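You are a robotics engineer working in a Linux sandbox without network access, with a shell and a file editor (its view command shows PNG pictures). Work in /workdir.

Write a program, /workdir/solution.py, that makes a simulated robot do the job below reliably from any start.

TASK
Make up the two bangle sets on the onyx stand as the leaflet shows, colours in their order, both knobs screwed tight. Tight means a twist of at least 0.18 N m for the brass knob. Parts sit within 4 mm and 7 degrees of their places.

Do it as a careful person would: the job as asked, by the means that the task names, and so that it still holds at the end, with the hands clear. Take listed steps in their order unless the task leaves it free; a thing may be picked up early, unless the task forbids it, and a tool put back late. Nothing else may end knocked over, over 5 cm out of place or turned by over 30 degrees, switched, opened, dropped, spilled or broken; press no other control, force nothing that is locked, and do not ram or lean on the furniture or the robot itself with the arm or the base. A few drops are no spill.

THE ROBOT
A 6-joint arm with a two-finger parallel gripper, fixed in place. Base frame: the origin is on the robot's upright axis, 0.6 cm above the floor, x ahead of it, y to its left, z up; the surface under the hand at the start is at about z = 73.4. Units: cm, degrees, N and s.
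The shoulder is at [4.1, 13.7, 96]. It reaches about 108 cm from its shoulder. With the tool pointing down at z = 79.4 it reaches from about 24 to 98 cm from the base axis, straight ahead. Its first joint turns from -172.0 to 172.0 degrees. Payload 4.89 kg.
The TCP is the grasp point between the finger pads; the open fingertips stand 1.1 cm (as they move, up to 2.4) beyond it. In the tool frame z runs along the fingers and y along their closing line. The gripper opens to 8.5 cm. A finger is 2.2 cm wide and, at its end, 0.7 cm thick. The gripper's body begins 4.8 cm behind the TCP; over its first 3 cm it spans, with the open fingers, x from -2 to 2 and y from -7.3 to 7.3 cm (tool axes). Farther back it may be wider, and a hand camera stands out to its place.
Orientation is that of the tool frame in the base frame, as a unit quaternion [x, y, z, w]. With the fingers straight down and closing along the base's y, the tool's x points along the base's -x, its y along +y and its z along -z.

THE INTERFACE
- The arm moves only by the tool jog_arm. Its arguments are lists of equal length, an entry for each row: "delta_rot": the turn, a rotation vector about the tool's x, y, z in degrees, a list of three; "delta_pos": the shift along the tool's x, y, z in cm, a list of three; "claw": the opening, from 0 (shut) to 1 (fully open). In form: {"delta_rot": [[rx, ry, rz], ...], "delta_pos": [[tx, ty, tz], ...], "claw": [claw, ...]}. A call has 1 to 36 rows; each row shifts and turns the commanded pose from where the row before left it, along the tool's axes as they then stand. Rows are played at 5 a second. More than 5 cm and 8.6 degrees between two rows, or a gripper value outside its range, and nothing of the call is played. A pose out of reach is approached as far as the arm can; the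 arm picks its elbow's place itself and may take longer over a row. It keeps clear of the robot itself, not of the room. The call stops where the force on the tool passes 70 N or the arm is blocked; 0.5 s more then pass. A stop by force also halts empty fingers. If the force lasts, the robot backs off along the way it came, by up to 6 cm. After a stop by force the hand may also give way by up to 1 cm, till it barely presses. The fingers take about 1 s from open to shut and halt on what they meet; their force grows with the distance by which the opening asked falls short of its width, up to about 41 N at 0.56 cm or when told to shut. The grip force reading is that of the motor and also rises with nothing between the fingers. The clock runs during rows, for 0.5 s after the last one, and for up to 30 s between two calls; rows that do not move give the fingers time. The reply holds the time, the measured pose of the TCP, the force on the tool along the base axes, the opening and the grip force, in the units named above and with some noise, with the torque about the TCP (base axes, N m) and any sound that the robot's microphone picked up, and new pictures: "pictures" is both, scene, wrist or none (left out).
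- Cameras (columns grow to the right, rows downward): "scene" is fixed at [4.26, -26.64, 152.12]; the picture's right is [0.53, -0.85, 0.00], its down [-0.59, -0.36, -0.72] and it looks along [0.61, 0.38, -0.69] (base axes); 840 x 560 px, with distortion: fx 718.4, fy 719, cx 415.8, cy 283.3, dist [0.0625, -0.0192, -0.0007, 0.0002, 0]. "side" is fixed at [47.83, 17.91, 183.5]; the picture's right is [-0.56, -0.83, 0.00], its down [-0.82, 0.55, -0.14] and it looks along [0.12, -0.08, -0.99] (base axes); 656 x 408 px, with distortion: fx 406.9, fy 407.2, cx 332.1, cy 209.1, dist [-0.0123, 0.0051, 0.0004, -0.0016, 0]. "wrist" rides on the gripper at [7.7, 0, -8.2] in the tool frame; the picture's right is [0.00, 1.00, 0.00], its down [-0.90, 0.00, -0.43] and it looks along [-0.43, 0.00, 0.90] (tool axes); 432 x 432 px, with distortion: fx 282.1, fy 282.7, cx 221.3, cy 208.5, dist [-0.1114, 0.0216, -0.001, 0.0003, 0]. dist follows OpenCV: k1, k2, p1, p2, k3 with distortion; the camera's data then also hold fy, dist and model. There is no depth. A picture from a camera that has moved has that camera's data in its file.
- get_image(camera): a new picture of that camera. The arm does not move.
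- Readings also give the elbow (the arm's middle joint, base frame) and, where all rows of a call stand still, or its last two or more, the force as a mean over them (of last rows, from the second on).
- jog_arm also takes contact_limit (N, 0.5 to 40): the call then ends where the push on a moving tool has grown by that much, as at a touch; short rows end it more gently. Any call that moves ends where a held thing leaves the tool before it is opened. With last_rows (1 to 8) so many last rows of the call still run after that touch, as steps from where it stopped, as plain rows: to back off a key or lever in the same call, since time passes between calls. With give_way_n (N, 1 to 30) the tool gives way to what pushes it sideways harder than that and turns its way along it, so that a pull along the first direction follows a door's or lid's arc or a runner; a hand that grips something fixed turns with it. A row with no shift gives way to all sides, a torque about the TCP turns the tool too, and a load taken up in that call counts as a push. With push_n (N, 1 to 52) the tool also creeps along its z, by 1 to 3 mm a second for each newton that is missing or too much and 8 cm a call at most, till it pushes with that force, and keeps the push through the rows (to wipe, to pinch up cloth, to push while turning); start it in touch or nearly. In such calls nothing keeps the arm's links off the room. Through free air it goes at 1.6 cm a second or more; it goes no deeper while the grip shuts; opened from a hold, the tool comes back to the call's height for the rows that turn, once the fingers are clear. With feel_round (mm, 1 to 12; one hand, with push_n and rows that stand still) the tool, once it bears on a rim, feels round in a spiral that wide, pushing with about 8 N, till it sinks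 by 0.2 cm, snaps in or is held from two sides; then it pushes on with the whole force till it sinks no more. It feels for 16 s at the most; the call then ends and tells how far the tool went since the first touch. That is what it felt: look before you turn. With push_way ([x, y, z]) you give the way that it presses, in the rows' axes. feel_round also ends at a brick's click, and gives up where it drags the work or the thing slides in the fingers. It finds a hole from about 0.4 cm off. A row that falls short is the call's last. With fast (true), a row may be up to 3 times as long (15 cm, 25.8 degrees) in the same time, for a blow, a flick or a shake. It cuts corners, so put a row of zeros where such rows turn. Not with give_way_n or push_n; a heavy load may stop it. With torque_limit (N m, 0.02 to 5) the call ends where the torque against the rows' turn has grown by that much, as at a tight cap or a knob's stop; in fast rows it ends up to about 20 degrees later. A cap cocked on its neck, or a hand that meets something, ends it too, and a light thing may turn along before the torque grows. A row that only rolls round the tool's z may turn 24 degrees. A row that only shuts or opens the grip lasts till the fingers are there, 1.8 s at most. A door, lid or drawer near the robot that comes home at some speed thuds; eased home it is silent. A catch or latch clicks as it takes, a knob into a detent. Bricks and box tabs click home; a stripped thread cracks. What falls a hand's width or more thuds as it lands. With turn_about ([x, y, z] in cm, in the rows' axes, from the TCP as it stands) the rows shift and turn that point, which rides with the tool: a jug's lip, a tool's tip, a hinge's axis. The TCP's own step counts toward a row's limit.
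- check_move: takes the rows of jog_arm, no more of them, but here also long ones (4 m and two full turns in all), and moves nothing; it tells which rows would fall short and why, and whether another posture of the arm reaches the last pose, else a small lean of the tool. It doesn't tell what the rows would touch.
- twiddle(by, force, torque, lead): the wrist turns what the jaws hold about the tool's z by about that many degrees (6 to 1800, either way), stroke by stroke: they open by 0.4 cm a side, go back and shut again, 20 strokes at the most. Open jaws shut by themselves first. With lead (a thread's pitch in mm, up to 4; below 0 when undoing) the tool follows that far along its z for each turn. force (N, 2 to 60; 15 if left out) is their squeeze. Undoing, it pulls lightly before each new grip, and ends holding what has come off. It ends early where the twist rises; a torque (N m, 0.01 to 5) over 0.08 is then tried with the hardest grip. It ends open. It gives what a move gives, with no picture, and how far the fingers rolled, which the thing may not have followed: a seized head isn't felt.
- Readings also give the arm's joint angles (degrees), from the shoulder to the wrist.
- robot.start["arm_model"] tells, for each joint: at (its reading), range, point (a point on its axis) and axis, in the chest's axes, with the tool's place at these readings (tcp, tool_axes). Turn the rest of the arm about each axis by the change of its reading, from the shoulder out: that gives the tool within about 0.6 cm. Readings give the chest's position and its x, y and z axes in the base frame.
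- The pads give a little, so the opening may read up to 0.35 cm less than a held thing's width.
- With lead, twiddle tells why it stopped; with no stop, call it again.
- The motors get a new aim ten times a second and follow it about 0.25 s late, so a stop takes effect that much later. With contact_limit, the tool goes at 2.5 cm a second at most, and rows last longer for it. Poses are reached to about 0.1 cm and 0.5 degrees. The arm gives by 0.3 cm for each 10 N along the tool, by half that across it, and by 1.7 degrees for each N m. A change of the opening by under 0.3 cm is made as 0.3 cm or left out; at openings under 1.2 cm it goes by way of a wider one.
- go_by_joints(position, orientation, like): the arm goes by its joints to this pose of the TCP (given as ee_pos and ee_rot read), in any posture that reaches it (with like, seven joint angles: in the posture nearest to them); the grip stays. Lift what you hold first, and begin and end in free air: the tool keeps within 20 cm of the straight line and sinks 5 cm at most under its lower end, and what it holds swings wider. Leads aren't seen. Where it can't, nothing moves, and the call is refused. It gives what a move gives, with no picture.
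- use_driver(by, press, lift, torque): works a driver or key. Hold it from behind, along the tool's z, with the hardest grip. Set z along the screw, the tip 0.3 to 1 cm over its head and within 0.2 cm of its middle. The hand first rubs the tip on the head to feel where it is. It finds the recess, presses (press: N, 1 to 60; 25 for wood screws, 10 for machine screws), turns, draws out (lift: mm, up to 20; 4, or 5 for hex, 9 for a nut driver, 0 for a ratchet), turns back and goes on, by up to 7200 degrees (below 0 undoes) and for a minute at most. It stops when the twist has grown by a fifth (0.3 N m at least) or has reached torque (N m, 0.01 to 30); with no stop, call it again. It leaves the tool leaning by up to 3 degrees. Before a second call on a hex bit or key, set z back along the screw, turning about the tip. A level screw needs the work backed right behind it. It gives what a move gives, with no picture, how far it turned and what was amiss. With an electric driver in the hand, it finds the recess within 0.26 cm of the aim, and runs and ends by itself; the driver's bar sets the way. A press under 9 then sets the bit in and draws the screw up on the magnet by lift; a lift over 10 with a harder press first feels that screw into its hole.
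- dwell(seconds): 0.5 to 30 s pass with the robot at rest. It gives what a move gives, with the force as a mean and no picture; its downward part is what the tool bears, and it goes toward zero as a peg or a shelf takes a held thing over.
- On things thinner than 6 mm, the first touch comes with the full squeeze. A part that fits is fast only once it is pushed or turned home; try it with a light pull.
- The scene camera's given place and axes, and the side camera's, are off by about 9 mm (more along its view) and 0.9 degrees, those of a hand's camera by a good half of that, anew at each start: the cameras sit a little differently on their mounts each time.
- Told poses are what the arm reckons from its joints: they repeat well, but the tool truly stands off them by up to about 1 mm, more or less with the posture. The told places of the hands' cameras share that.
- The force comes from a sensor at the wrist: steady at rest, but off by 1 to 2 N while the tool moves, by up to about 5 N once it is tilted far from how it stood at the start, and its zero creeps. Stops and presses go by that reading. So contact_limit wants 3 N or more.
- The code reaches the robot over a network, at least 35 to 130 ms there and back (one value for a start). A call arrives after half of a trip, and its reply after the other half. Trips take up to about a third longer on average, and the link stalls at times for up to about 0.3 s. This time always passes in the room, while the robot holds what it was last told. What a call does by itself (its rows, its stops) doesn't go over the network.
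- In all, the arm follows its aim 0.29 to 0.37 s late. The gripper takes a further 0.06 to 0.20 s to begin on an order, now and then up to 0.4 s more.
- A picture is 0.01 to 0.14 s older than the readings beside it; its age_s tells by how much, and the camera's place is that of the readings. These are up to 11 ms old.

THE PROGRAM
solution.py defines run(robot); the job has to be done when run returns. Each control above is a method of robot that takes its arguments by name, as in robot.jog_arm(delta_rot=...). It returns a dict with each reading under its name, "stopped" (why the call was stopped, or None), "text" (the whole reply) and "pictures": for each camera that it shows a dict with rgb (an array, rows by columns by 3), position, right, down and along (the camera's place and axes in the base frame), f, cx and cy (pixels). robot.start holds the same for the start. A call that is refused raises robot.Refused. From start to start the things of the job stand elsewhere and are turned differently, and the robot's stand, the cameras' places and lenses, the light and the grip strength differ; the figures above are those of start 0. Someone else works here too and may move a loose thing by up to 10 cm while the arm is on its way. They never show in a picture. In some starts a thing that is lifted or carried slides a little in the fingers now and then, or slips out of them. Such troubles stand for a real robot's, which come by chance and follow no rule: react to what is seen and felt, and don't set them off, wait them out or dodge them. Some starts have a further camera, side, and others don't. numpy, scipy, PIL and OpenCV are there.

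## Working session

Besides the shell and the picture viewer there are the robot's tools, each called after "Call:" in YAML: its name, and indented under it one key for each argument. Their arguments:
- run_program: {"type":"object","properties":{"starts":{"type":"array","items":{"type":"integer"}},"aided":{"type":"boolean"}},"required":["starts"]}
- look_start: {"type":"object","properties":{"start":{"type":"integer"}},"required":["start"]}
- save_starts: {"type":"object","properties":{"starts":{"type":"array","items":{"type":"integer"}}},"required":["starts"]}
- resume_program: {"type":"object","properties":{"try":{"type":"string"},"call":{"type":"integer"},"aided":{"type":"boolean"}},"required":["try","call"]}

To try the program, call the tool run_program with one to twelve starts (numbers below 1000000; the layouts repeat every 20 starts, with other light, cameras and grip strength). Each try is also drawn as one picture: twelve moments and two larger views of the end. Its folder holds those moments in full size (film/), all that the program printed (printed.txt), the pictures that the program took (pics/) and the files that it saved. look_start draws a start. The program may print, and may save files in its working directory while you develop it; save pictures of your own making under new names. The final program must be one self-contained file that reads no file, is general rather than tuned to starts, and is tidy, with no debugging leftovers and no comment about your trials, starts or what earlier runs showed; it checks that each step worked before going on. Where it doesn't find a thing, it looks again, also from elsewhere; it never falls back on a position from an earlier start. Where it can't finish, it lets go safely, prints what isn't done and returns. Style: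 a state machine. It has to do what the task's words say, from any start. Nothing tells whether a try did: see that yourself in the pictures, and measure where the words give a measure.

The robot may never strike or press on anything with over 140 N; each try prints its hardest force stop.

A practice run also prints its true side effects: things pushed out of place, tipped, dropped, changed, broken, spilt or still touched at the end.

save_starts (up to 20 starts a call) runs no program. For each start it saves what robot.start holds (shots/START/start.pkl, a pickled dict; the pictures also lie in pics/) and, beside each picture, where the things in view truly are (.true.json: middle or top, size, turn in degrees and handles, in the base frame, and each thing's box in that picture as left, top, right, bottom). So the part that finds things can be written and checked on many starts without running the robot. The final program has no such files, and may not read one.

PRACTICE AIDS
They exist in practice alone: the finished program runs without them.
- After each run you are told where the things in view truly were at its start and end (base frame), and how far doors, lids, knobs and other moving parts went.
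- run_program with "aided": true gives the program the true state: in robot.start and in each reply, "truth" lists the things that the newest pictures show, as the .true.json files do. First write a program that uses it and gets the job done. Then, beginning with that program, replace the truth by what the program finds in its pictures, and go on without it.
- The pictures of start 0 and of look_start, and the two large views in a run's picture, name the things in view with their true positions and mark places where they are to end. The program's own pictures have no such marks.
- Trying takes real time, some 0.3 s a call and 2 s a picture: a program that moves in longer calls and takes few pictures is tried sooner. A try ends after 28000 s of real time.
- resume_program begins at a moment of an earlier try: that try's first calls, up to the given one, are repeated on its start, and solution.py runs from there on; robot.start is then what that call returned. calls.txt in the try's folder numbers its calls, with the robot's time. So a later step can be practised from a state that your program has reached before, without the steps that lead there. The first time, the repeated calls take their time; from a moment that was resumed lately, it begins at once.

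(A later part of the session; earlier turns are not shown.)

```bash
cd /workdir/dev && cat p5_spot.py p6_table.py
```

```text
# ----------------------------------------------------------- finding parts

# Colours against the table, as log red over green and log green over blue.
CHROMA = np.array([[1.0, 0.0], [-1.0, 1.0], [0.0, -1.0]])
TINTS = {"gold": (0.33, 0.8), "red": (0.95, 0.03), "white": (0.03, 0.06),
         "blue": (-0.2, -0.7), "pink": (0.55, -0.28), "green": (-0.7, 0.45)}


def level_shifts(reach, cell):
    return level_grid(np.zeros(3), reach, reach, cell).reshape(-1, 3)


def round_things(view, z):
    """Places at which the picture's edges run round a circle about as wide as a bangle."""
    cell, reach = 0.25, 1.1 * (view.pos[2] - z)
    grid = level_grid(at_height(view.pos, z + 0.7), reach, reach, cell)
    rgb, seen = view.colours(grid)
    down, right = np.gradient(blur(np.log(rgb + 20), 0.7), axis=(0, 1))
    edges = np.sum((right + 1j * down) ** 2, axis=-1)
    edges *= ndimage.binary_erosion(seen, iterations=2) / (abs(edges) + 0.004)
    offsets = level_grid(np.zeros(3), 3.4, 3.4, cell) @ [1, 1j, 0]
    band = abs(abs(offsets) - 2.75) < 0.5
    kernel = band * np.exp(2j * np.angle(offsets)) / band.sum()
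    score = sum(cv2.filter2D(np.float32(half(edges)), -1, np.float32(half(kernel))) for half in (np.real, np.imag))
    places = grid[(score == ndimage.maximum_filter(score, 13)) & (score > 0.3)]
    return [at_height(place, z) for place in places if view.colours(place + 3.0 * SPOKES)[1].mean() > 0.8]


def like_velvet(colours):
    """Which of these colours, given as shares of the table's, are a dark grey."""
    red, yellow = np.moveaxis(np.log(colours + 0.04) @ CHROMA, -1, 0)
    return (colours.mean(axis=-1) < 0.42) & (abs(red - 0.05) < 0.25) & (abs(yellow) < 0.3)


def dark_things(view, z):
    """For each dark patch of the picture, the places where it might be a standing roll."""
    dark = like_velvet(blur(view.rgb, 1.0) / view.white) * view.clear
    pixels_per_cm = view.focal[0] / (view.pos[2] - z)
    labels, count = ndimage.label(ndimage.distance_transform_edt(blur(dark, 2.0) > 0.5) > 1.1 * pixels_per_cm)
    for label in range(1, count + 1):
        ray = view.ray_of(np.argwhere(labels == label).mean(axis=0)[::-1])
        places = [at_height(view.on_level(ray, z + share * ROLL_HEIGHT), z) for share in (0.5, 0.85)]
        if apart(places[0], view.pos) < 1.2 * (view.pos[2] - z):
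            yield places


def log_colours(view, points):
    rgb, seen = view.colours(points)
    return np.log(rgb[seen if seen.any() else ~seen] + 8)


def nearest_tint(logs):
    """The bangle colour that is most like the stronger half of these log colours."""
    chroma = logs @ CHROMA
    strength = np.linalg.norm(chroma, axis=1)
    tint = np.median(chroma[strength >= np.median(strength)], axis=0)
    return min(TINTS, key=lambda colour: np.linalg.norm(tint - TINTS[colour]))


def ground_round(view, part):
    """Points just beyond a part's outline, on what lies behind it."""
    spokes = tipping(unit(view.pos - part.middle)).apply(SPOKES)
    extent = ((part.corners - part.middle) @ spokes.T).max(axis=0)
    return part.middle + (extent[:, None] + 1.6) * spokes


def kind_by_colour(view, part):
    """What the colours at a part's place say that it is; None for none of the parts."""
    spokes = tipping(part.axis).apply(SPOKES)
    table = np.median(log_colours(view, ground_round(view, part)), axis=0)
    core = np.median(log_colours(view, part.middle + np.concatenate([0.5 * spokes, 1.1 * spokes])), axis=0) - table
    red, yellow = core @ CHROMA
    if part.kind == "roll":
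        return "roll" if core.mean() < -0.6 and abs(red) < 0.25 and yellow < 0.2 else None
    if part.kind == "knob":
        return "knob" if yellow > 0.45 and 0.1 < red < 0.6 else None
    rim = np.concatenate([part.foot + 2.7 * spokes + share * part.height * part.axis for share in (0.65, 0.9)])
    rim = log_colours(view, rim) - table
    colour = nearest_tint(rim)
    return None if np.hypot(red, yellow) > 0.45 or (colour == "white" and np.median(rim) < -0.7) else colour


def convincing(view, part):
    """Whether a fitted outline is mostly in sight and lies on enough edges to be the part."""
    least = {"knob": 0.82, "roll": 0.55, "white": 0.45}.get(part.kind, 0.35)
    return part.score > least and view.colours(part.outline(view.pos)[0])[1].mean() > 0.7


def spot_parts(view, z):
    """The parts that a view shows standing on a surface at this height."""
    guesses = [best_fit([view], [Part(kind, place, UP)], level_shifts(0.75, 0.125), 0.1)
               for place in round_things(view, z) for kind in ("red", "knob")]
    guesses += [best_fit([view], [Part("roll", place, UP) for place in places], level_shifts(1.8, 0.3), 0.25)
                for places in dark_things(view, z)]
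    found = []
    for part in guesses:
        kind = kind_by_colour(view, part)
        if kind and sample(view.plain, view.project(ground_round(view, part))).mean() > 0.25:
            found.append(refine([view], Part(kind, part.foot, UP), LEVEL))
    return [part for part in found if convincing(view, part)]


def coloured_like(view, kind):
    """A mask of the pixels that have the colour of this kind of part."""
    colours = blur(view.rgb, 1.0) / view.white
    if kind == "roll":
        return like_velvet(colours) * view.clear
    chroma, tint = np.log(colours + 0.04) @ CHROMA, np.array(TINTS.get(kind, TINTS["gold"]))
    alike = (chroma @ tint > 0.75 * tint @ tint) & (unit(chroma) @ unit(tint) > 0.96)
    return (alike | (np.linalg.norm(chroma - tint, axis=-1) < 0.15)) * (1 - view.plain) * view.clear


def spot_fallen(views, kind, places):
    """The part of this kind that lies any way up at one of these places, if the views agree on one."""
    votes, sightings = 0.0, 1.0
    for view in views:
        pixels = view.project(places)
        pixels_per_cm = view.focal[0] / np.median(view.rays(places)[:, 2])
        votes += np.sqrt(sample(blur(coloured_like(view, kind), 2.0 * pixels_per_cm), pixels))
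        sightings += sample(view.clear, pixels)
    votes /= sightings
    axes = [leaning(toward, tilt) for tilt in range(0, 181, 18)
            for toward in np.linspace(0, 360, 1 + round(19 * np.sin(np.radians(tilt))), endpoint=False)]
    cube = np.indices((5, 5, 5)).reshape(3, -1).T - 2.0
    fits = []
    for _ in range(2):
        middle = places[votes.argmax()]
        votes[np.linalg.norm(places - middle, axis=1) < 6] = 0
        for cell in (0.6, 0.25):
            guesses = [Part(kind, middle - axis * TUBES[kind][-1][3] / 2, axis) for axis in axes]
            part = best_fit(views, guesses, cell * cube, 0.7 * cell)
            middle = part.middle
        for _ in range(3):
            part = refine(views, part, np.eye(3), np.eye(3))
        fits.append(part)
    DBG.append(fits)
    return best_of(fits) if best_of(fits).score > 0.4 else None

DBG = []
ROLL_LEVELS = np.arange(0.2, ROLL_HEIGHT, 0.2)


def bare_velvet(view, foot):
    """For each of ROLL_LEVELS, how much of the near side of a roll standing here shows bare."""
    facing = bearing(view.pos - foot)
    side = ROLL_RADIUS * np.array([heading(facing + turn) for turn in range(-40, 41, 4)])
    rgb, _ = view.colours(foot + side + ROLL_LEVELS[:, None, None] * UP)
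    return like_velvet(rgb / view.white).mean(axis=1)


# ------------------------------------------------------ planning the grasps

@dataclass
class Grip:
    """How a kind of part is held: the opening before, the width felt, and the fingertips' height."""

    opening: float
    width: float
    tip_height: float


GRIPS = {"roll": Grip(7.4, 4.8, 6.2), "knob": Grip(5.0, 3.0, 0.62),
         **{colour: Grip(7.4, 5.75, 0.35) for colour in BANGLE_HEIGHTS}}
FLANGE_GRIP = Grip(7.4, 5.5, 0.0)


def from_the_top(part, rot):
    return angle_between(part.axis, -rot.apply(UP)) < 50


def grip_for(part, rot):
    return GRIPS[part.kind] if part.kind != "knob" or from_the_top(part, rot) else FLANGE_GRIP


def hand_balls(opening):
    """Balls that enclose the fingers, the gripper and its camera: x, y, z in the tool frame, and radius."""
    tip, half = fingertip_reach(opening), opening / 2
    finger = [(-0.6, half + 0.4, tip - 0.5, 0.5), (0.6, half + 0.4, tip - 0.5, 0.5), (0, half + 0.9, tip - 2.0, 1.2),
              (0, half + 1.4, tip - 4.4, 2.0), (0, 5.0, -6.2, 2.2)]
    body = [(0, 0, -9.5, 4.0), (0, 0, -15, 4.2), (0, 0, -21, 4.5), (8.2, 0, -9.3, 2.8), (5.5, 0, -12, 2.0)]
    return np.array([(x, side * y, z, radius) for side in (-1, 1) for x, y, z, radius in finger] + body)


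def grasp_place(part, rot):
    """Where the TCP has to be to take a part with the tool turned so."""
    across, back = rot.apply([1, 0, 0]), -rot.apply(UP)
    grip = grip_for(part, rot)
    if not from_the_top(part, rot):
        return part.foot + {"roll": 0.7, "knob": 0.03}.get(part.kind, 0.5) * part.height * part.axis + 0.9 * back
    slope = across @ part.axis
    fingertips = part.foot + (grip.tip_height + (1.1 - 1.2 * abs(slope)) * abs(slope)) * part.axis + 1.2 * slope * across
    return fingertips + fingertip_reach(grip.width) * back


def cylinder_distance(points, foot, axis, radius, height):
    along = (points - foot) @ axis
    out = np.linalg.norm(points - foot - along[:, None] * axis, axis=1) - radius
    beyond = abs(along - height / 2) - height / 2
    return np.hypot(np.maximum(out, 0), np.maximum(beyond, 0)) + np.minimum(np.maximum(out, beyond), 0)


class Table:
    """The loose parts round the stand, and where the air over them has been seen to be free."""

    def __init__(self, arm, stand):
        self.arm, self.stand = arm, stand
        self.z = stand.middle[2] - SLAB_HEIGHT
        self.parts, self.sights, self.places_seen = [], [], []

    def note(self, view):
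        """Take in a view, and give the parts that it shows. A part's score adds up over the views."""
        found = [part for part in spot_parts(view, self.z) if self.stand.outside(part.middle) > 1.0]
        free = view.plain.copy()
        for body in found + [self.stand]:
            view.paint(free, body.corners, 1, 8)
        free = free * view.clear > 0
        room = ndimage.distance_transform_edt(free) - ndimage.distance_transform_edt(~free)
        self.sights.append((view, np.float32(room)))
        for part in found:
            same = [old for old in self.parts if old.kind == part.kind and apart(old.middle, part.middle) < 2]
            score = part.score + sum(old.score for old in same)
            self.parts = [old for old in self.parts if old not in same] + [Part(part.kind, part.foot, UP, score)]
            if same:
                self.places_seen.append(part.foot)
        return found

    def loose(self, kind):
        return [part for part in self.parts if part.kind == kind]

    def find_fallen(self, views, kind, near, fitted):
        """A part that lies any way up near a place, other than the known and the fitted ones."""
        for view in views:
            for part in self.parts + fitted:
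                view.hide(part.corners)
        heights = np.arange(0.8, 14.0, 1.0)[:, None, None, None] * UP
        return spot_fallen(views, kind, (level_grid(at_height(near, self.z), 20, 20, 0.8) + heights).reshape(-1, 3))

    def forget(self, place):
        self.parts = [part for part in self.parts if apart(part.middle, place) > 3]

    def known_distance(self, points):
        """How far points are from the stand and the loose parts."""
        above = points[:, 2] - self.stand.middle[2]
        distances = [np.maximum(self.stand.outside(points), above)]
        distances += [cylinder_distance(points, self.stand.post(index), UP, 2.9, POST_HEIGHT + 0.5) for index in (0, 1)]
        distances += [cylinder_distance(points, part.foot, part.axis, TUBES[part.kind][0][1], part.height)
                      for part in self.parts]
        return np.min(distances, axis=0)

    def free_distance(self, points):
        """How much free air some view shows round each point, with nothing but the table behind it."""
        distance = np.full(len(points), -2.0)
        for view, room in self.sights:
            pixels = view.project(points)
            seen = sample(view.clear, pixels) > 0
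            distance[seen] = np.maximum(distance, sample(room, pixels) * view.rays(points)[:, 2] / view.focal[0])[seen]
        return distance

    def risk(self, pos, rot, opening):
        """A measure of how near the hand and arm come to anything at a pose; endless if out of reach."""
        outward = heading(bearing(pos - self.arm.shoulder))
        links = self.arm.links(pos, rot)
        if links is None or any(self.arm.links(pos + outward + z * UP, rot) is None for z in (0, 5)):
            return np.inf
        balls = hand_balls(opening)
        hand, radii = pos + rot.apply(balls[:, :3]), balls[:, 3]
        limbs = np.concatenate([np.linspace(a, b, count) for a, b, count in zip(links, links[1:], (20, 4, 4))])
        heights = hand[:, 2] - self.z
        gaps = np.concatenate([self.known_distance(hand) - radii, self.known_distance(limbs) - 4.5,
                               limbs[:, 2] - self.z - 6.0, heights - radii + (radii < 2)])
        unseen = np.maximum(radii + 0.5 - self.free_distance(hand), 0)
        return 10 * np.sum(np.maximum(1.2 - gaps, 0) ** 2) + unseen ** 2 @ np.interp(heights, [8, 16], [0.5, 0])

    def plan_grasp(self, part, failed):
        """The safest orientation for taking a part, unlike those that have failed, and its risk."""
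        swing = self.arm.swing(part.foot)
        square = [hand_turn(swing + turn, part.axis) for turn in range(-165, 166, 15)]
        if angle_between(part.axis, UP) < 5:
            leans = [(swing + turn, -lean) for lean in range(8, 49, 4) for turn in range(-50, 51, 10)]
        else:
            leans = [(bearing(part.axis), lean) for lean in range(-45, 46, 5)]
        slanting = [hand_turn(way + flip, leaning(way, lean)) for way, lean in leans for flip in (0, 180)]
        best, least = None, np.inf
        for rot in square + slanting:
            yaw, back = self.arm.yaw_and_back(part.foot, rot)
            slant = angle_between(back, part.axis)
            cost = 0.006 * abs(yaw - swing) + (slant > 4) * (10 + 0.15 * slant)
            cost += sum(25 * np.exp(-(np.degrees((rot * other.inv()).magnitude()) / 25) ** 2) for other in failed)
            if cost < least and angle_between(back, UP) < 50:
                risk = self.risk(grasp_place(part, rot), rot, grip_for(part, rot).opening)
                if cost + risk < least:
                    best, least = (rot, risk), cost + risk
        if best is None:
            raise Setback(f"the {part.name} is out of reach")
        self.cost = best[1]
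        return best

    def plan_setting_down(self, held):
        """The safest pose that stands a held part on a free spot, as upright as the hand can lean."""
        on_table = cv2.convexHull(np.float32(self.places_seen + list(self.stand.corners))[:, :2].copy())
        spots = level_grid(at_height(self.stand.middle, self.z), 30, 30, 1.5).reshape(-1, 3)
        spots = np.array([spot for spot in spots if 45 < apart(spot, self.arm.shoulder) < 82
                          and cv2.pointPolygonTest(on_table, spot[:2], True) > 1.5])
        room = np.minimum(self.known_distance(spots + 0.5 * UP), self.free_distance(spots) + 1.0)
        lean = np.clip(np.degrees(np.arctan2(held.axis[0], -held.axis[2])), -48, 48)
        best, least = None, np.inf
        for index in np.argsort(-room)[:60:4]:
            for turn in range(-160, 161, 20):
                yaw = self.arm.swing(spots[index]) + turn
                rot = hand_turn(yaw, leaning(yaw, lean))
                pos = spots[index] - at_height(rot.apply(held.foot), rot.apply(held.corners)[:, 2].min())
                cost = self.risk(pos, rot, self.arm.gap + 2) + max(8 - room[index], 0) ** 2 + 0.004 * abs(turn)
                if cost < least:
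                    best, least = (pos, rot), cost
        if best is None:
            raise Setback("there is no free spot on the table")
        return best
```

```bash
cd /workdir/dev && cat p7_job.py
```

```text
# ----------------------------------------------------------------- the job

NOMINAL_TABLE_Z = 74.0
CLEAR_HEIGHT = 16.0  # over the table, for the lowest point of the hand and of what it holds
PALM_DEPTH = 4.8
TOUCH = 4.0  # N
KNOB_SEATED = 1.2  # how far a tight knob reaches down over its post
THREAD_PITCH_MM = 1.25
TIGHTENING_TORQUE = 0.3  # N m
MOST_SETBACKS = 14  # in one step

# Views of the slab for calibration: turn of the wrist, shift ahead, shift to the left, height.
CALIBRATION_VIEWS = ((0, 0, 0, 19), (75, 0, 0, 19), (150, 0, 0, 19), (-75, 0, 0, 19), (-150, 0, 0, 19),
                     (0, 0, 7, 19), (0, 0, -7, 19), (0, -7, 0, 22), (0, 6, 0, 28))
# Rounds of looking for parts: distance from the stand, height, first turn of the wrist.
SURVEYS = ((20, 32, -157), (28, 34, -140), (8, 24, -150))
# Sideways offsets at which a part is tried on its post.
PROBES = [np.zeros(3)] + [0.14 * ring * heading(angle) for ring in (1, 2) for angle in range(0, 360, 60 // ring)]


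@dataclass
class Step:
    """One part to fit: its kind, its post, and the height of its underside over the slab."""

    kind: str
    post: int
    height: float

    def seated(self, stand):
        return Part(self.kind, stand.post(self.post, self.height), UP)

    def __str__(self):
        return f"{name_of(self.kind)} at {self.height:.1f} cm on the {('left', 'right')[self.post]} post"


def leaflet_steps():
    """Both rolls, then the bangles pair by pair from the bottom up, then both knobs."""
    steps = [Step("roll", post, 0.0) for post in (0, 1)]
    for level in range(len(SETS[0])):
        for post, colours in enumerate(SETS):
            steps.append(Step(colours[level], post, sum(BANGLE_HEIGHTS[below] for below in colours[:level])))
    return steps + [Step("knob", post, POST_HEIGHT - KNOB_SEATED) for post in (0, 1)]


class State(Enum):
    FIND_STAND = auto()
    MEASURE_STAND = auto()
    SURVEY = auto()
    SEARCH = auto()
    APPROACH = auto()
    PICK = auto()
    SET_DOWN = auto()
    FIT = auto()
    SCREW = auto()
    CHECK = auto()
    RECOVER = auto()
    GIVE_UP = auto()
    WITHDRAW = auto()
    END = auto()


class Job:
    """The state machine. Each state is the method of that name, which gives the next state."""

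    def __init__(self, robot):
        self.robot, self.arm = robot, Arm(robot)
        self.mount = np.zeros(6)
        self.stand = self.table = None
        self.steps, self.done = leaflet_steps(), []
        self.target = self.held = self.grip = None
        self.begin_step()

    def begin_step(self):
        self.surveys = self.setbacks = self.picks = 0
        self.failed_grasps = []
        self.last_seen_at = None
        self.knob_is_tight = False

    def run(self):
        state = State.FIND_STAND
        while state is not State.END:
            try:
                state = getattr(self, state.name.lower())()
            except (Setback, self.robot.Refused) as setback:
                print(f"{state.name}: {setback}")
                self.setbacks += 1
                retry = State.RECOVER if self.setbacks < MOST_SETBACKS else State.GIVE_UP
                state = {State.GIVE_UP: State.WITHDRAW, State.WITHDRAW: State.END}.get(state, retry)
        for step in self.steps:
            print(f"Not done: {step}")

    # ------------------------------------------------------------- helpers

    @property
    def table_z(self):
        return self.table.z if self.table else NOMINAL_TABLE_Z

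    def go_over(self, place, rot):
        """Carry the hand, and what it holds, to above a place."""
        hanging = -rot.apply(self.held.corners)[:, 2].min() if self.held else 0.0
        self.arm.travel(place, rot, self.table_z + CLEAR_HEIGHT + max(hanging, 2.0), 3.0 if self.held else 4.5)

    def look(self):
        view = View(self.arm.picture(), self.mount)
        for corners in finger_pieces(self.arm.gap):
            view.hide(self.arm.pos + self.arm.rot.apply(corners))
        return view

    def look_from(self, place, yaw, ahead, height):
        """A view along a yaw, with the TCP so far ahead of a place and so high over the table."""
        self.go_over(at_height(place + ahead * heading(yaw), self.table_z + height), hand_turn(yaw))
        return self.look()

    def yaw_across_stand(self):
        """The yaw nearest to the arm's own at which the camera sees both posts side by side."""
        swing = self.arm.swing(self.stand.middle)
        return swing + wrap(2 * (self.stand.yaw + 90 - swing)) / 2

    def follow_stand(self, view):
        """Bring the stand's pose up to date; if it has been moved, find it again and start over."""
        if self.stand.follow(view):
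            return
        for turn in (0, 70, -70, 140):
            if self.stand.find_again(self.look_from(self.stand.middle, self.arm.swing(self.stand.middle) + turn, 0, 30)):
                raise Setback("the stand has been moved")
        raise Setback("the stand is not in sight")

    def feel_top(self, expected, margin):
        """By how much the top of a post or knob is higher than expected, felt with the shut fingers."""
        arm, touching = self.arm, expected + fingertip_reach(0.0) * UP
        self.go_over(touching + margin * UP, hand_turn(self.yaw_across_stand()))
        arm.set_opening(0.0)
        arm.settle(expected)
        if not arm.move_to_height(touching[2] - margin, step=0.2, touch=TOUCH):
            raise Setback("nothing was felt where the post should be")
        excess = arm.pos[2] - touching[2]
        arm.move_to_height(arm.pos[2] + 2.0)
        return excess

    def still_holding(self):
        return self.held is not None and abs(self.arm.gap - self.grip.width) < 0.4

    def check_hold(self):
        if not self.still_holding():
            raise Setback(f"the {self.held.name} is not in the fingers")

    def measure_hold(self, view):
        """Note where the held part is in the fingers, and tell how far it has slid."""
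        arm = self.arm
        expected = self.held.out_of(arm.pos, arm.rot)
        pad_plane = arm.rot.as_matrix().T[::2]
        anywhere = best_fit([view], [expected], level_shifts(1.5, 0.06)[:, :2] @ pad_plane, 0.08)
        unmoved, moved = (refine([view], guess, pad_plane) for guess in (expected, anywhere))
        seen = moved if moved.score > unmoved.score + 0.05 else unmoved
        self.dbg = seen.into(arm.pos, arm.rot)
        if seen.score < 0.3:
            raise Setback(f"the {seen.name} sits askew in the fingers")
        slide = np.linalg.norm(seen.foot - expected.foot)
        if slide > 0.2:
            self.held = seen.into(arm.pos, arm.rot)
        return slide

    def let_go(self):
        self.arm.set_opening(self.grip.opening)
        self.held = None

    # -------------------------------------------------------------- states

    def find_stand(self):
        """Find the slab in any camera, or else by sweeping the hand camera over the table."""
        arm = self.arm
        base = at_height(arm.shoulder, NOMINAL_TABLE_Z + SLAB_HEIGHT)
        sightings = [find_slab(View(arm.picture(camera)), base, 100) for camera in self.robot.start["pictures"]]
        places = [middle for score, middle, _ in sorted(sightings, key=lambda sighting: -sighting[0]) if score > 0.3]
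        places += [base + 68 * heading(bearing(arm.pos - base) + turn) for turn in (0, 25, -25, 50, -50)]
        arm.opening = arm.FULL_OPENING
        for place in places:
            score, middle, yaw = find_slab(self.look_from(place, arm.swing(place), -5, 30), place, 35)
            if score > 0.45:
                left = bearing(middle - base) + 90
                self.stand = Stand(middle, left + wrap(2 * (yaw - left)) / 2)
                return State.MEASURE_STAND
        raise Setback("the stand is not in sight")

    def measure_stand(self):
        """Calibrate the hand camera on the slab, find the posts, and feel how high they are."""
        stand = self.stand
        yaw = self.arm.swing(stand.middle)
        views = [self.look_from(stand.middle + left * heading(yaw + 90), yaw + turn, ahead, height)
                 for turn, ahead, left, height in CALIBRATION_VIEWS]
        mount = stand.calibrate(views)
        stand.learn(views)
        # Pictures cannot tell the camera's height on its mount from the height of the slab.
        camera_up = views[0].told_rot.inv().apply(UP)
        rise = -mount[:3] @ camera_up
        rise += self.feel_top(stand.post(0, POST_HEIGHT + rise), 3.0)
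        mount[:3] += rise * camera_up
        stand.middle[2] += rise
        self.mount, self.table = mount, Table(self.arm, stand)
        return State.SURVEY

    def survey(self):
        """Look outward from over the stand, all the way round; from elsewhere when asked again."""
        if self.surveys == len(SURVEYS):
            print(f"No loose {name_of(self.steps[0].kind)} was found")
            return State.GIVE_UP
        distance, height, first = SURVEYS[self.surveys]
        self.surveys += 1
        self.arm.opening = self.arm.FULL_OPENING
        self.table.parts, self.table.sights = [], []
        middle = self.stand.middle
        for turn in range(first, 170, 45):
            self.table.note(self.look_from(middle, self.arm.swing(middle) + turn, distance, height))
        self.last_seen_at = middle if self.surveys > 1 else None
        return State.APPROACH

    def search(self):
        """Look from all sides at where a part went missing; it may lie any way up, or on the stand."""
        kind, table = self.steps[0].kind, self.table
        place, self.last_seen_at = self.last_seen_at, None
        known = len(table.loose(kind))
        self.arm.opening = self.arm.FULL_OPENING
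        views = []
        for turn in range(-150, 151, 60):
            views.append(self.look_from(place, self.arm.swing(place) + turn, -6, 26))
            table.note(views[-1])
        if len([part for part in table.loose(kind) if part.score > 2]) > known:
            return State.APPROACH
        self.target = table.find_fallen(views, kind, place, [step.seated(self.stand) for step in self.done])
        self.dbg = DBG[-1]
        return State.PICK if self.target else State.APPROACH

    def approach(self):
        """Go over the best seen part of the kind that is due, and see whether it is still there."""
        kind, table = self.steps[0].kind, self.table
        if self.last_seen_at is not None and len(table.loose(kind)) < sum(step.kind == kind for step in self.steps):
            return State.SEARCH
        if not table.loose(kind):
            return State.SURVEY
        part = best_of(table.loose(kind))
        table.forget(part.middle)
        self.last_seen_at = part.middle
        rot, risk = table.plan_grasp(part, self.failed_grasps)
        self.arm.opening = self.arm.FULL_OPENING
        if risk > 5:
            inward = self.arm.swing(part.foot) + 160
            self.go_over(part.foot + 24 * UP, hand_turn(inward, leaning(inward, 20)))
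            table.note(self.look())
        self.go_over(grasp_place(part, rot), rot)
        there = [seen for seen in table.note(self.look())
                 if apart(seen.middle, part.middle) < 3 and GRIPS[seen.kind] == GRIPS[kind]]
        table.forget(part.middle)
        if not there:
            raise Setback(f"the {part.name} is not where it was seen")
        self.target = Part(kind, there[0].foot, UP)
        return State.PICK

    def pick(self):
        """Come down to just over the part, look at it once more, and take it."""
        arm, part = self.arm, self.target
        self.last_seen_at = part.middle
        self.picks += 1
        if self.picks > MOST_SETBACKS:
            return State.GIVE_UP
        rot, _ = self.table.plan_grasp(part, self.failed_grasps)
        self.failed_grasps.append(rot)
        self.grip = grip_for(part, rot)
        arm.opening = self.grip.opening
        place = grasp_place(part, rot)
        self.go_over(place, rot)
        if arm.move(at_height(place, part.corners[:, 2].max() + 3.2), step=0.4, touch=TOUCH):
            raise Setback(f"the hand met something over the {part.name}")
        view = self.look()
        part = refine([view], best_fit([view], [part], level_shifts(0.8, 0.08), 0.07), LEVEL)
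        self.dbg = part, kind_by_colour(view, part)
        on_table = part.foot[2] < self.table_z + 0.3
        if part.score < 0.3 or (on_table and kind_by_colour(view, part) != part.kind):
            self.table.note(view)
            raise Setback(f"there is no {part.name} under the hand")
        place = grasp_place(part, rot)
        arm.settle(place)
        if arm.move_to_height(place[2], step=0.3, touch=TOUCH):
            raise Setback(f"the fingers met something beside the {part.name}")
        arm.set_opening(0.0)
        self.held = part.into(arm.pos, arm.rot)
        self.held.foot[1] = 0.0
        self.check_hold()
        self.failed_grasps.pop()
        return State.FIT if on_table and angle_between(self.held.axis, -UP) < 4 else State.SET_DOWN

    def set_down(self):
        """Stand the held part on a free spot, from where it can be taken squarely."""
        arm = self.arm
        pos, rot = self.table.plan_setting_down(self.held)
        self.go_over(pos, rot)
        self.check_hold()
        if not arm.move(pos + UP, step=0.4, touch=TOUCH):
            arm.move(pos - 0.3 * UP, step=0.12, touch=TOUCH)
        part = self.held.out_of(arm.pos, arm.rot)
        if arm.pos[2] > pos[2] + 1.2:
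            raise Setback(f"the spot for the {part.name} is not free")
        self.let_go()
        self.table.parts.append(Part(part.kind, at_height(part.foot, self.table_z), UP, np.inf))
        return State.APPROACH

    def fit(self):
        """Lower the held part over its post, feeling for the way in where it catches."""
        arm, stand, step = self.arm, self.stand, self.steps[0]
        self.go_over(stand.post(step.post), hand_turn(self.yaw_across_stand()))
        view = self.look()
        self.check_hold()
        if self.measure_hold(view) > 0.35 and step.kind == "knob":
            raise Setback("the knob has slid in the fingers")
        self.follow_stand(view)
        rim, entry = {"roll": (POST_HEIGHT, 1.0), "knob": (POST_HEIGHT, 0.22)}.get(step.kind, (ROLL_HEIGHT, 1.0))
        offset = -arm.rot.apply(self.held.foot)
        on_rim = stand.post(step.post, rim) + offset
        arm.settle(on_rim)
        if arm.move_to_height(on_rim[2] + 0.8, step=0.4, touch=TOUCH):
            raise Setback(f"the {self.held.name} met something over the post")
        for probe in PROBES:
            arm.settle(on_rim + probe)
            touched = arm.move_to_height(on_rim[2] - entry - 0.8, step=0.2, touch=TOUCH)
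            self.check_hold()
            if arm.pos[2] < on_rim[2] - entry:
                break
            arm.move_to_height(arm.pos[2] + 0.5)
        else:
            raise Setback(f"the {self.held.name} does not go onto its post")
        if step.kind == "knob":
            if not touched:
                raise Setback("the knob did not meet its thread")
            return State.SCREW
        # The post's tip keeps the palm from taking the lowest bangles all the way: they slide the rest.
        seat = stand.middle[2] + max(step.height + offset[2], POST_HEIGHT + 0.3 - PALM_DEPTH)
        if not arm.move_to_height(seat + 0.6, step=0.5, touch=2 * TOUCH):
            arm.move_to_height(seat + 0.05, step=0.2, touch=2 * TOUCH)
        if arm.pos[2] > seat + 0.8:
            raise Setback(f"the {self.held.name} sticks on its way down")
        self.let_go()
        return State.CHECK

    def screw(self):
        """Run the knob down its thread until the twist shows that it is tight."""
        arm, upright = self.arm, hand_turn(self.yaw_across_stand())
        self.held = None
        for _ in range(6):
            self.knob_is_tight = arm.screw(540, TIGHTENING_TORQUE, THREAD_PITCH_MM)
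            if self.knob_is_tight:
                return State.CHECK
            if arm.gap < GRIPS["knob"].width:
                break
            arm.move(arm.pos, upright)
        raise Setback("the knob did not tighten")

    def check(self):
        """See, or for a knob feel, whether the part that is due sits where it belongs."""
        arm, stand, step = self.arm, self.stand, self.steps[0]
        yaw = self.yaw_across_stand() + (0, 30, -30)[self.setbacks % 3]
        view = self.look_from(stand.post(step.post), yaw, -8, 18)
        self.follow_stand(view)
        part = step.seated(stand)
        self.last_seen_at = part.foot
        if step.kind == "knob":
            proud = self.dbg = self.feel_top(part.foot + part.height * UP, 2.2)
            if proud < -0.7:
                return State.SEARCH
            if proud > 0.25 or not self.knob_is_tight:
                self.setbacks += 1
                arm.set_opening(GRIPS["knob"].opening)
                arm.move_to_height(grasp_place(part, arm.rot)[2] + proud, step=0.3, touch=TOUCH)
                return State.SCREW if self.setbacks < MOST_SETBACKS else State.GIVE_UP
        else:
            bare = bare_velvet(view, stand.post(step.post))
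            under_top = (0.0 if step.kind == "roll" else step.height + part.height) - ROLL_LEVELS
            nothing_above = bare[under_top < -0.8].min() > 0.4
            in_place = step.kind == "roll" or bare[abs(under_top - 0.8) < 0.35].mean() < 0.5
            self.dbg = bare[under_top < -0.8].min(), step.kind == "roll" or bare[abs(under_top - 0.8) < 0.35].mean()
            if not (nothing_above and in_place):
                return State.SEARCH
        self.done.append(self.steps.pop(0))
        self.begin_step()
        return State.APPROACH if self.steps else State.WITHDRAW

    def recover(self):
        """Get the hand clear after a setback, and go on from what it holds and sees."""
        arm = self.arm
        if self.table is None:
            return State.FIND_STAND
        arm.rest()
        place = arm.pos
        if self.held and not self.still_holding():
            self.last_seen_at = place
            self.let_go()
        view = self.look_from(place, arm.swing(place), -3, 24)
        if self.held:
            return State.SET_DOWN
        self.table.note(view)
        return State.CHECK if self.stand.outside(place) < 0 else State.APPROACH

    def give_up(self):
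        """Put down whatever is in the hand."""
        if self.still_holding():
            self.set_down()
        return State.WITHDRAW

    def withdraw(self):
        """Leave the hand empty, and well clear of the work."""
        if self.held:
            self.arm.move_to_height(self.table_z + 2.5, step=0.3, touch=TOUCH)
            self.let_go()
        self.arm.rise(self.table_z + 26)
        return State.END


def run(robot):
    Job(robot).run()
```

```bash
cd /workdir/dev && cat an.py dbg.py drop.py rec.py ed.py; ls ../runs | tail -20; cat ../runs/012_start12/printed.txt; echo; cat ../runs/012_start11/printed.txt
```

```text
from t4 import *
import glob,os
from numpy import array, float32
def notes(n): return pickle.load(open(f'../runs/{n}/notes.pkl','rb'))[0]
def view_at(L,i,mount):
    last=[d for t,n,k,d in L[:i+1] if 'ee_pos' in d][-1]; d=L[i][3]
    v=View(d['pictures']['wrist'],mount); v.tag=L[i][0]; v.truth=d.get('truth'); v.i=i
    v.hp=np.array(last['ee_pos']); v.hr=Rotation.from_quat(last['ee_rot']); v.gap=last['finger_gap']
    for c in finger_pieces(v.gap): v.hide(v.hp+v.hr.apply(c))
    return v
def views_of(L,N): return [view_at(L,i,N['mount']) for i in range(N['n0'],N['n1']) if L[i][1]=='get_image' and 'wrist' in L[i][3]['pictures']]
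def calls(L,a,b):
    for i in range(a,min(b,len(L))):
        t,n,k,d=L[i]
        if 'ee_pos' not in d: print(i,t,n); continue
        r=Rotation.from_quat(d['ee_rot']); bk=-r.apply(UP)
        print(i,t,n[:5],len(k.get('claw',[])),k.get('contact_limit',''),d['time_s'],np.array(d['ee_pos']),'y%.0f l%.1f'%(bearing(-r.apply([1,0,0])),np.degrees(np.arccos(min(1,bk[2])))),'g',d['finger_gap'],np.round(d['force']).astype(int),d.get('fingers rolled',''),(d['stopped'] or '')[:50],d.get('heard',''))
def label(v,s=None):
    im=v.rgb.astype(np.uint8).copy(); cv2.putText(im,s or f'{v.i} {v.tag}',(3,16),0,.6,(0,0,255),2); return im
def moves(L):
    prev=None
    for i,(t,n,k,d) in enumerate(L):
        if 'truth' not in d or not d.get('pictures'): continue
        cur=[(x['name'],tuple(x['centre']),x.get('tilt')) for x in d['truth']]
        if prev is None: prev=cur; continue
        for c in cur:
            if min([np.linalg.norm(np.subtract(c[1],p[1])) for p in prev if p[0]==c[0]]+[9])>.35:
                prev.append(c)
                if not t.startswith(('fit','check')): print('  moved',i,t,c)
def true_part(v,p):
    c=[x for x in v.truth if kind(x['name'])==p.kind]
    if not c: return None
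    x=min(c,key=lambda x:np.linalg.norm(x['centre']-p.middle))
    return x if np.linalg.norm(x['centre']-p.middle)<3 else None
def inhand(names):
    for n in names:
        L=load(n); NS=notes(n)
        for a,b in zip(NS,NS[1:]):
            if a['tag'].startswith('pick') and b['tag'].startswith('fit') and views_of(L,b):
                yield n,L,a,b,Part(**a['held']),views_of(L,a)[-1],views_of(L,b)[0]
def runs(*pre): return [os.path.basename(p) for q in pre for p in sorted(glob.glob(f'../runs/{q}*'))]
class _R: pass
def rebuild(n,upto,L=None):
    L=L or load(n); r=_R(); r.start=L[0][3]; T=None
    for N in notes(n):
        if N['n0']>=upto: break
        if N['tag'].startswith(('survey','approach','recover')):
            T=T or Table(Arm(r),Stand(*N['stand']))
            if N['tag'].startswith('survey'): T.sights=[]
            for v in views_of(L,N): T.note(v)
        if T: T.parts=[Part(**p) for p in N['parts']]
        last=N
    return T,last

import copy as _copy
np.set_printoptions(precision=2, suppress=True)
def run(robot):
    r = Rec(robot); job = Job(r); notes = []
    def wrapper(name):
        f = getattr(job, name)
        def g():
            r.tag = f'{name} {16 - len(job.steps)}'; n0 = len(r.log); job.dbg = job.dbg2 = None
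            try:
                return f()
            except Exception as e:
                job.dbg2 = repr(e); raise
            finally:
                notes.append(dict(tag=r.tag, n0=n0, n1=len(r.log), mount=job.mount.copy(), stand=job.stand and (job.stand.middle.copy(), job.stand.yaw),
                                  held=job.held and vars(job.held).copy(), target=job.target and vars(job.target).copy(), parts=job.table and [vars(p).copy() for p in job.table.parts],
                                  cost=getattr(job.table, 'cost', None), dbg=repr(job.dbg), dbg2=repr(job.dbg2)))
        setattr(job, name, g)
    for s in State:
        if s is not State.END: wrapper(s.name.lower())
    try: job.run()
    finally:
        r.save(); _pickle.dump((notes, job.stand and job.stand.pattern), open('notes.pkl', 'wb'))

# dev-only fault injection: let go of parts over the stand
_fit = Job.fit
_rng = None
def _bad_fit(self):
    global _rng
    if _rng is None: _rng = np.random.default_rng(int(abs(self.mount[0]) * 1e5)); self.dropped = set()
    k = len(self.done); step = self.steps[0]
    if k in DROPS and k not in self.dropped:
        self.dropped.add(k)
        self.go_over(self.stand.post(step.post) + _rng.uniform(2.5, 6.5) * heading(_rng.uniform(0, 360)), hand_turn(self.yaw_across_stand()))
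        self.arm.set_opening(8); self.arm.rest(); self.arm.set_opening(0)
        raise Setback("DROPPED %d" % k)
    return _fit(self)
Job.fit = _bad_fit
DROPS = (14, 15)


import pickle as _pickle
class Rec:
    def __init__(s, robot):
        s.r = robot; s.start = robot.start; s.Refused = robot.Refused; s.log = [('start', 'start', {}, robot.start)]; s.tag = ''
    def __getattr__(s, name):
        f = getattr(s.r, name)
        def call(**k):
            d = f(**k); s.log.append((s.tag, name, k, d)); return d
        return call
    def save(s):
        out = []
        for t, n, k, d in s.log:
            d = dict(d); d['pictures'] = {c: dict(p, rgb=cv2.imencode('.png', np.asarray(p['rgb']))[1]) for c, p in d.get('pictures', {}).items()}
            out.append((t, n, k, d))
        _pickle.dump(out, open('log.pkl', 'wb'))
def sub(f,a,b):
    s=open(f).read(); assert a in s,(f,a); open(f,'w').write(s.replace(a,b))
def between(f,a,b,new):
    s=open(f).read(); i=s.index(a); j=s.index(b,i) if b else len(s); open(f,'w').write(s[:i]+new+s[j:])
008_start3
008_start6
008_start7
009_start0
010_start1
010_start3
010_start6
010_start7
011_start10
011_start13
011_start14
011_start2
011_start4
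011_start5
011_start8
011_start9
012_start11
012_start12
012_start15
012_start16
FIT: DROPPED 14
PICK: the knob is not in the fingers
PICK: the knob is not in the fingers
PICK: the knob is not in the fingers
PICK: the knob is not in the fingers
APPROACH: the knob is not where it was seen
FIT: DROPPED 15
PICK: the fingers met something beside the knob
PICK: there is no knob under the hand
PICK: there is no knob under the hand
PICK: there is no knob under the hand
PICK: the fingers met something beside the knob
PICK: there is no knob under the hand
PICK: there is no knob under the hand
PICK: there is no knob under the hand
PICK: there is no knob under the hand
PICK: there is no knob under the hand
PICK: there is no knob under the hand
PICK: there is no knob under the hand
PICK: there is no knob under the hand
Not done: knob at 9.2 cm on the right post

FIT: DROPPED 14
FIT: DROPPED 15
PICK: the knob is not in the fingers
PICK: the fingers met something beside the knob
PICK: the hand met something over the knob
PICK: the fingers met something beside the knob
PICK: the fingers met something beside the knob
PICK: the hand met something over the knob
PICK: the hand met something over the knob
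PICK: there is no knob under the hand
PICK: the fingers met something beside the knob
PICK: the knob is not in the fingers
PICK: the fingers met something beside the knob
PICK: the hand met something over the knob
PICK: there is no knob under the hand
Not done: knob at 9.2 cm on the right post
```

```bash
cd /workdir/dev; cat t7.py; cat t13.py
```

```text
from t4 import *
R=[];t0=time.time();nv=0
for n in sys.argv[1:]:
    L,S,m=calib(n); T=S.middle[2]-2.4; tr=[t for t in L[0][3]['truth'] if 'stand' not in t['name']]
    for v in mkviews(L,'survey',m)+mkviews(L,'hover',m)[::2]:
        P=spot_parts(v,T); nv+=1
        for t in tr:
            q=Part(kind(t['name']),at_height(t['centre'],T),UP)
            if apart(t['centre'],v.pos)<.95*(v.pos[2]-T) and v.colours(q.outline(v.pos)[0])[1].all() and min([apart(p.foot,t['centre']) for p in P if p.kind==q.kind]+[9])>.6: print('miss',n,t['name'],v.tag[:6],round(apart(t['centre'],v.pos))); R.append(('miss',q,crop(v,q,110)))
        for p in P:
            k=[kind(t['name']) for t in tr if apart(p.foot,t['centre'])<.6]+['other']
            R.append((k[0],p,crop(v,p,110)))
print((time.time()-t0)/nv)
for k in TUBES:
    X=np.array([r[1].score for r in R if r[0]==k and r[1].kind==k]); print(k,len(X),np.percentile(X,[0,10,100],axis=0))
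O=sorted([r for r in R if r[0]!=r[1].kind],key=lambda r:(r[0]=='miss',r[1].kind,-r[1].score))
print(len(O))
tile([r[2] for r in O],14,'../v/a.png')
from an import *
for n,L,a,b,h,v0,v1 in inhand(runs(*sys.argv[1:])):
    x=true_part(v1,h.out_of(v1.hp,v1.hr)) if v1.truth else None; seen=eval(b['dbg'])
    probes=sum(1 for t,nn,k,d in L[b['n0']:b['n1']] if d.get('stopped'))
    e=v1.hr.inv().apply(x['centre']-v1.hp)-h.middle if x else np.zeros(3)
    if seen and (abs(e).max()>.22 or x and x['tilt']>1 or probes!=(h.kind=='knob') or np.linalg.norm(seen.foot-h.foot)>.2): print(n,b['tag'],h.kind,'true',e,x and x['tilt'],'seen',seen.foot-h.foot,round(seen.score,2),'stops',probes)
for n in runs(*sys.argv[1:]):
    L=load(n)
    for i,l in enumerate(L):
        if 'left the tool' in (l[3].get('stopped') or ''): print(n,end=' '); calls(L,i,i+1)
```

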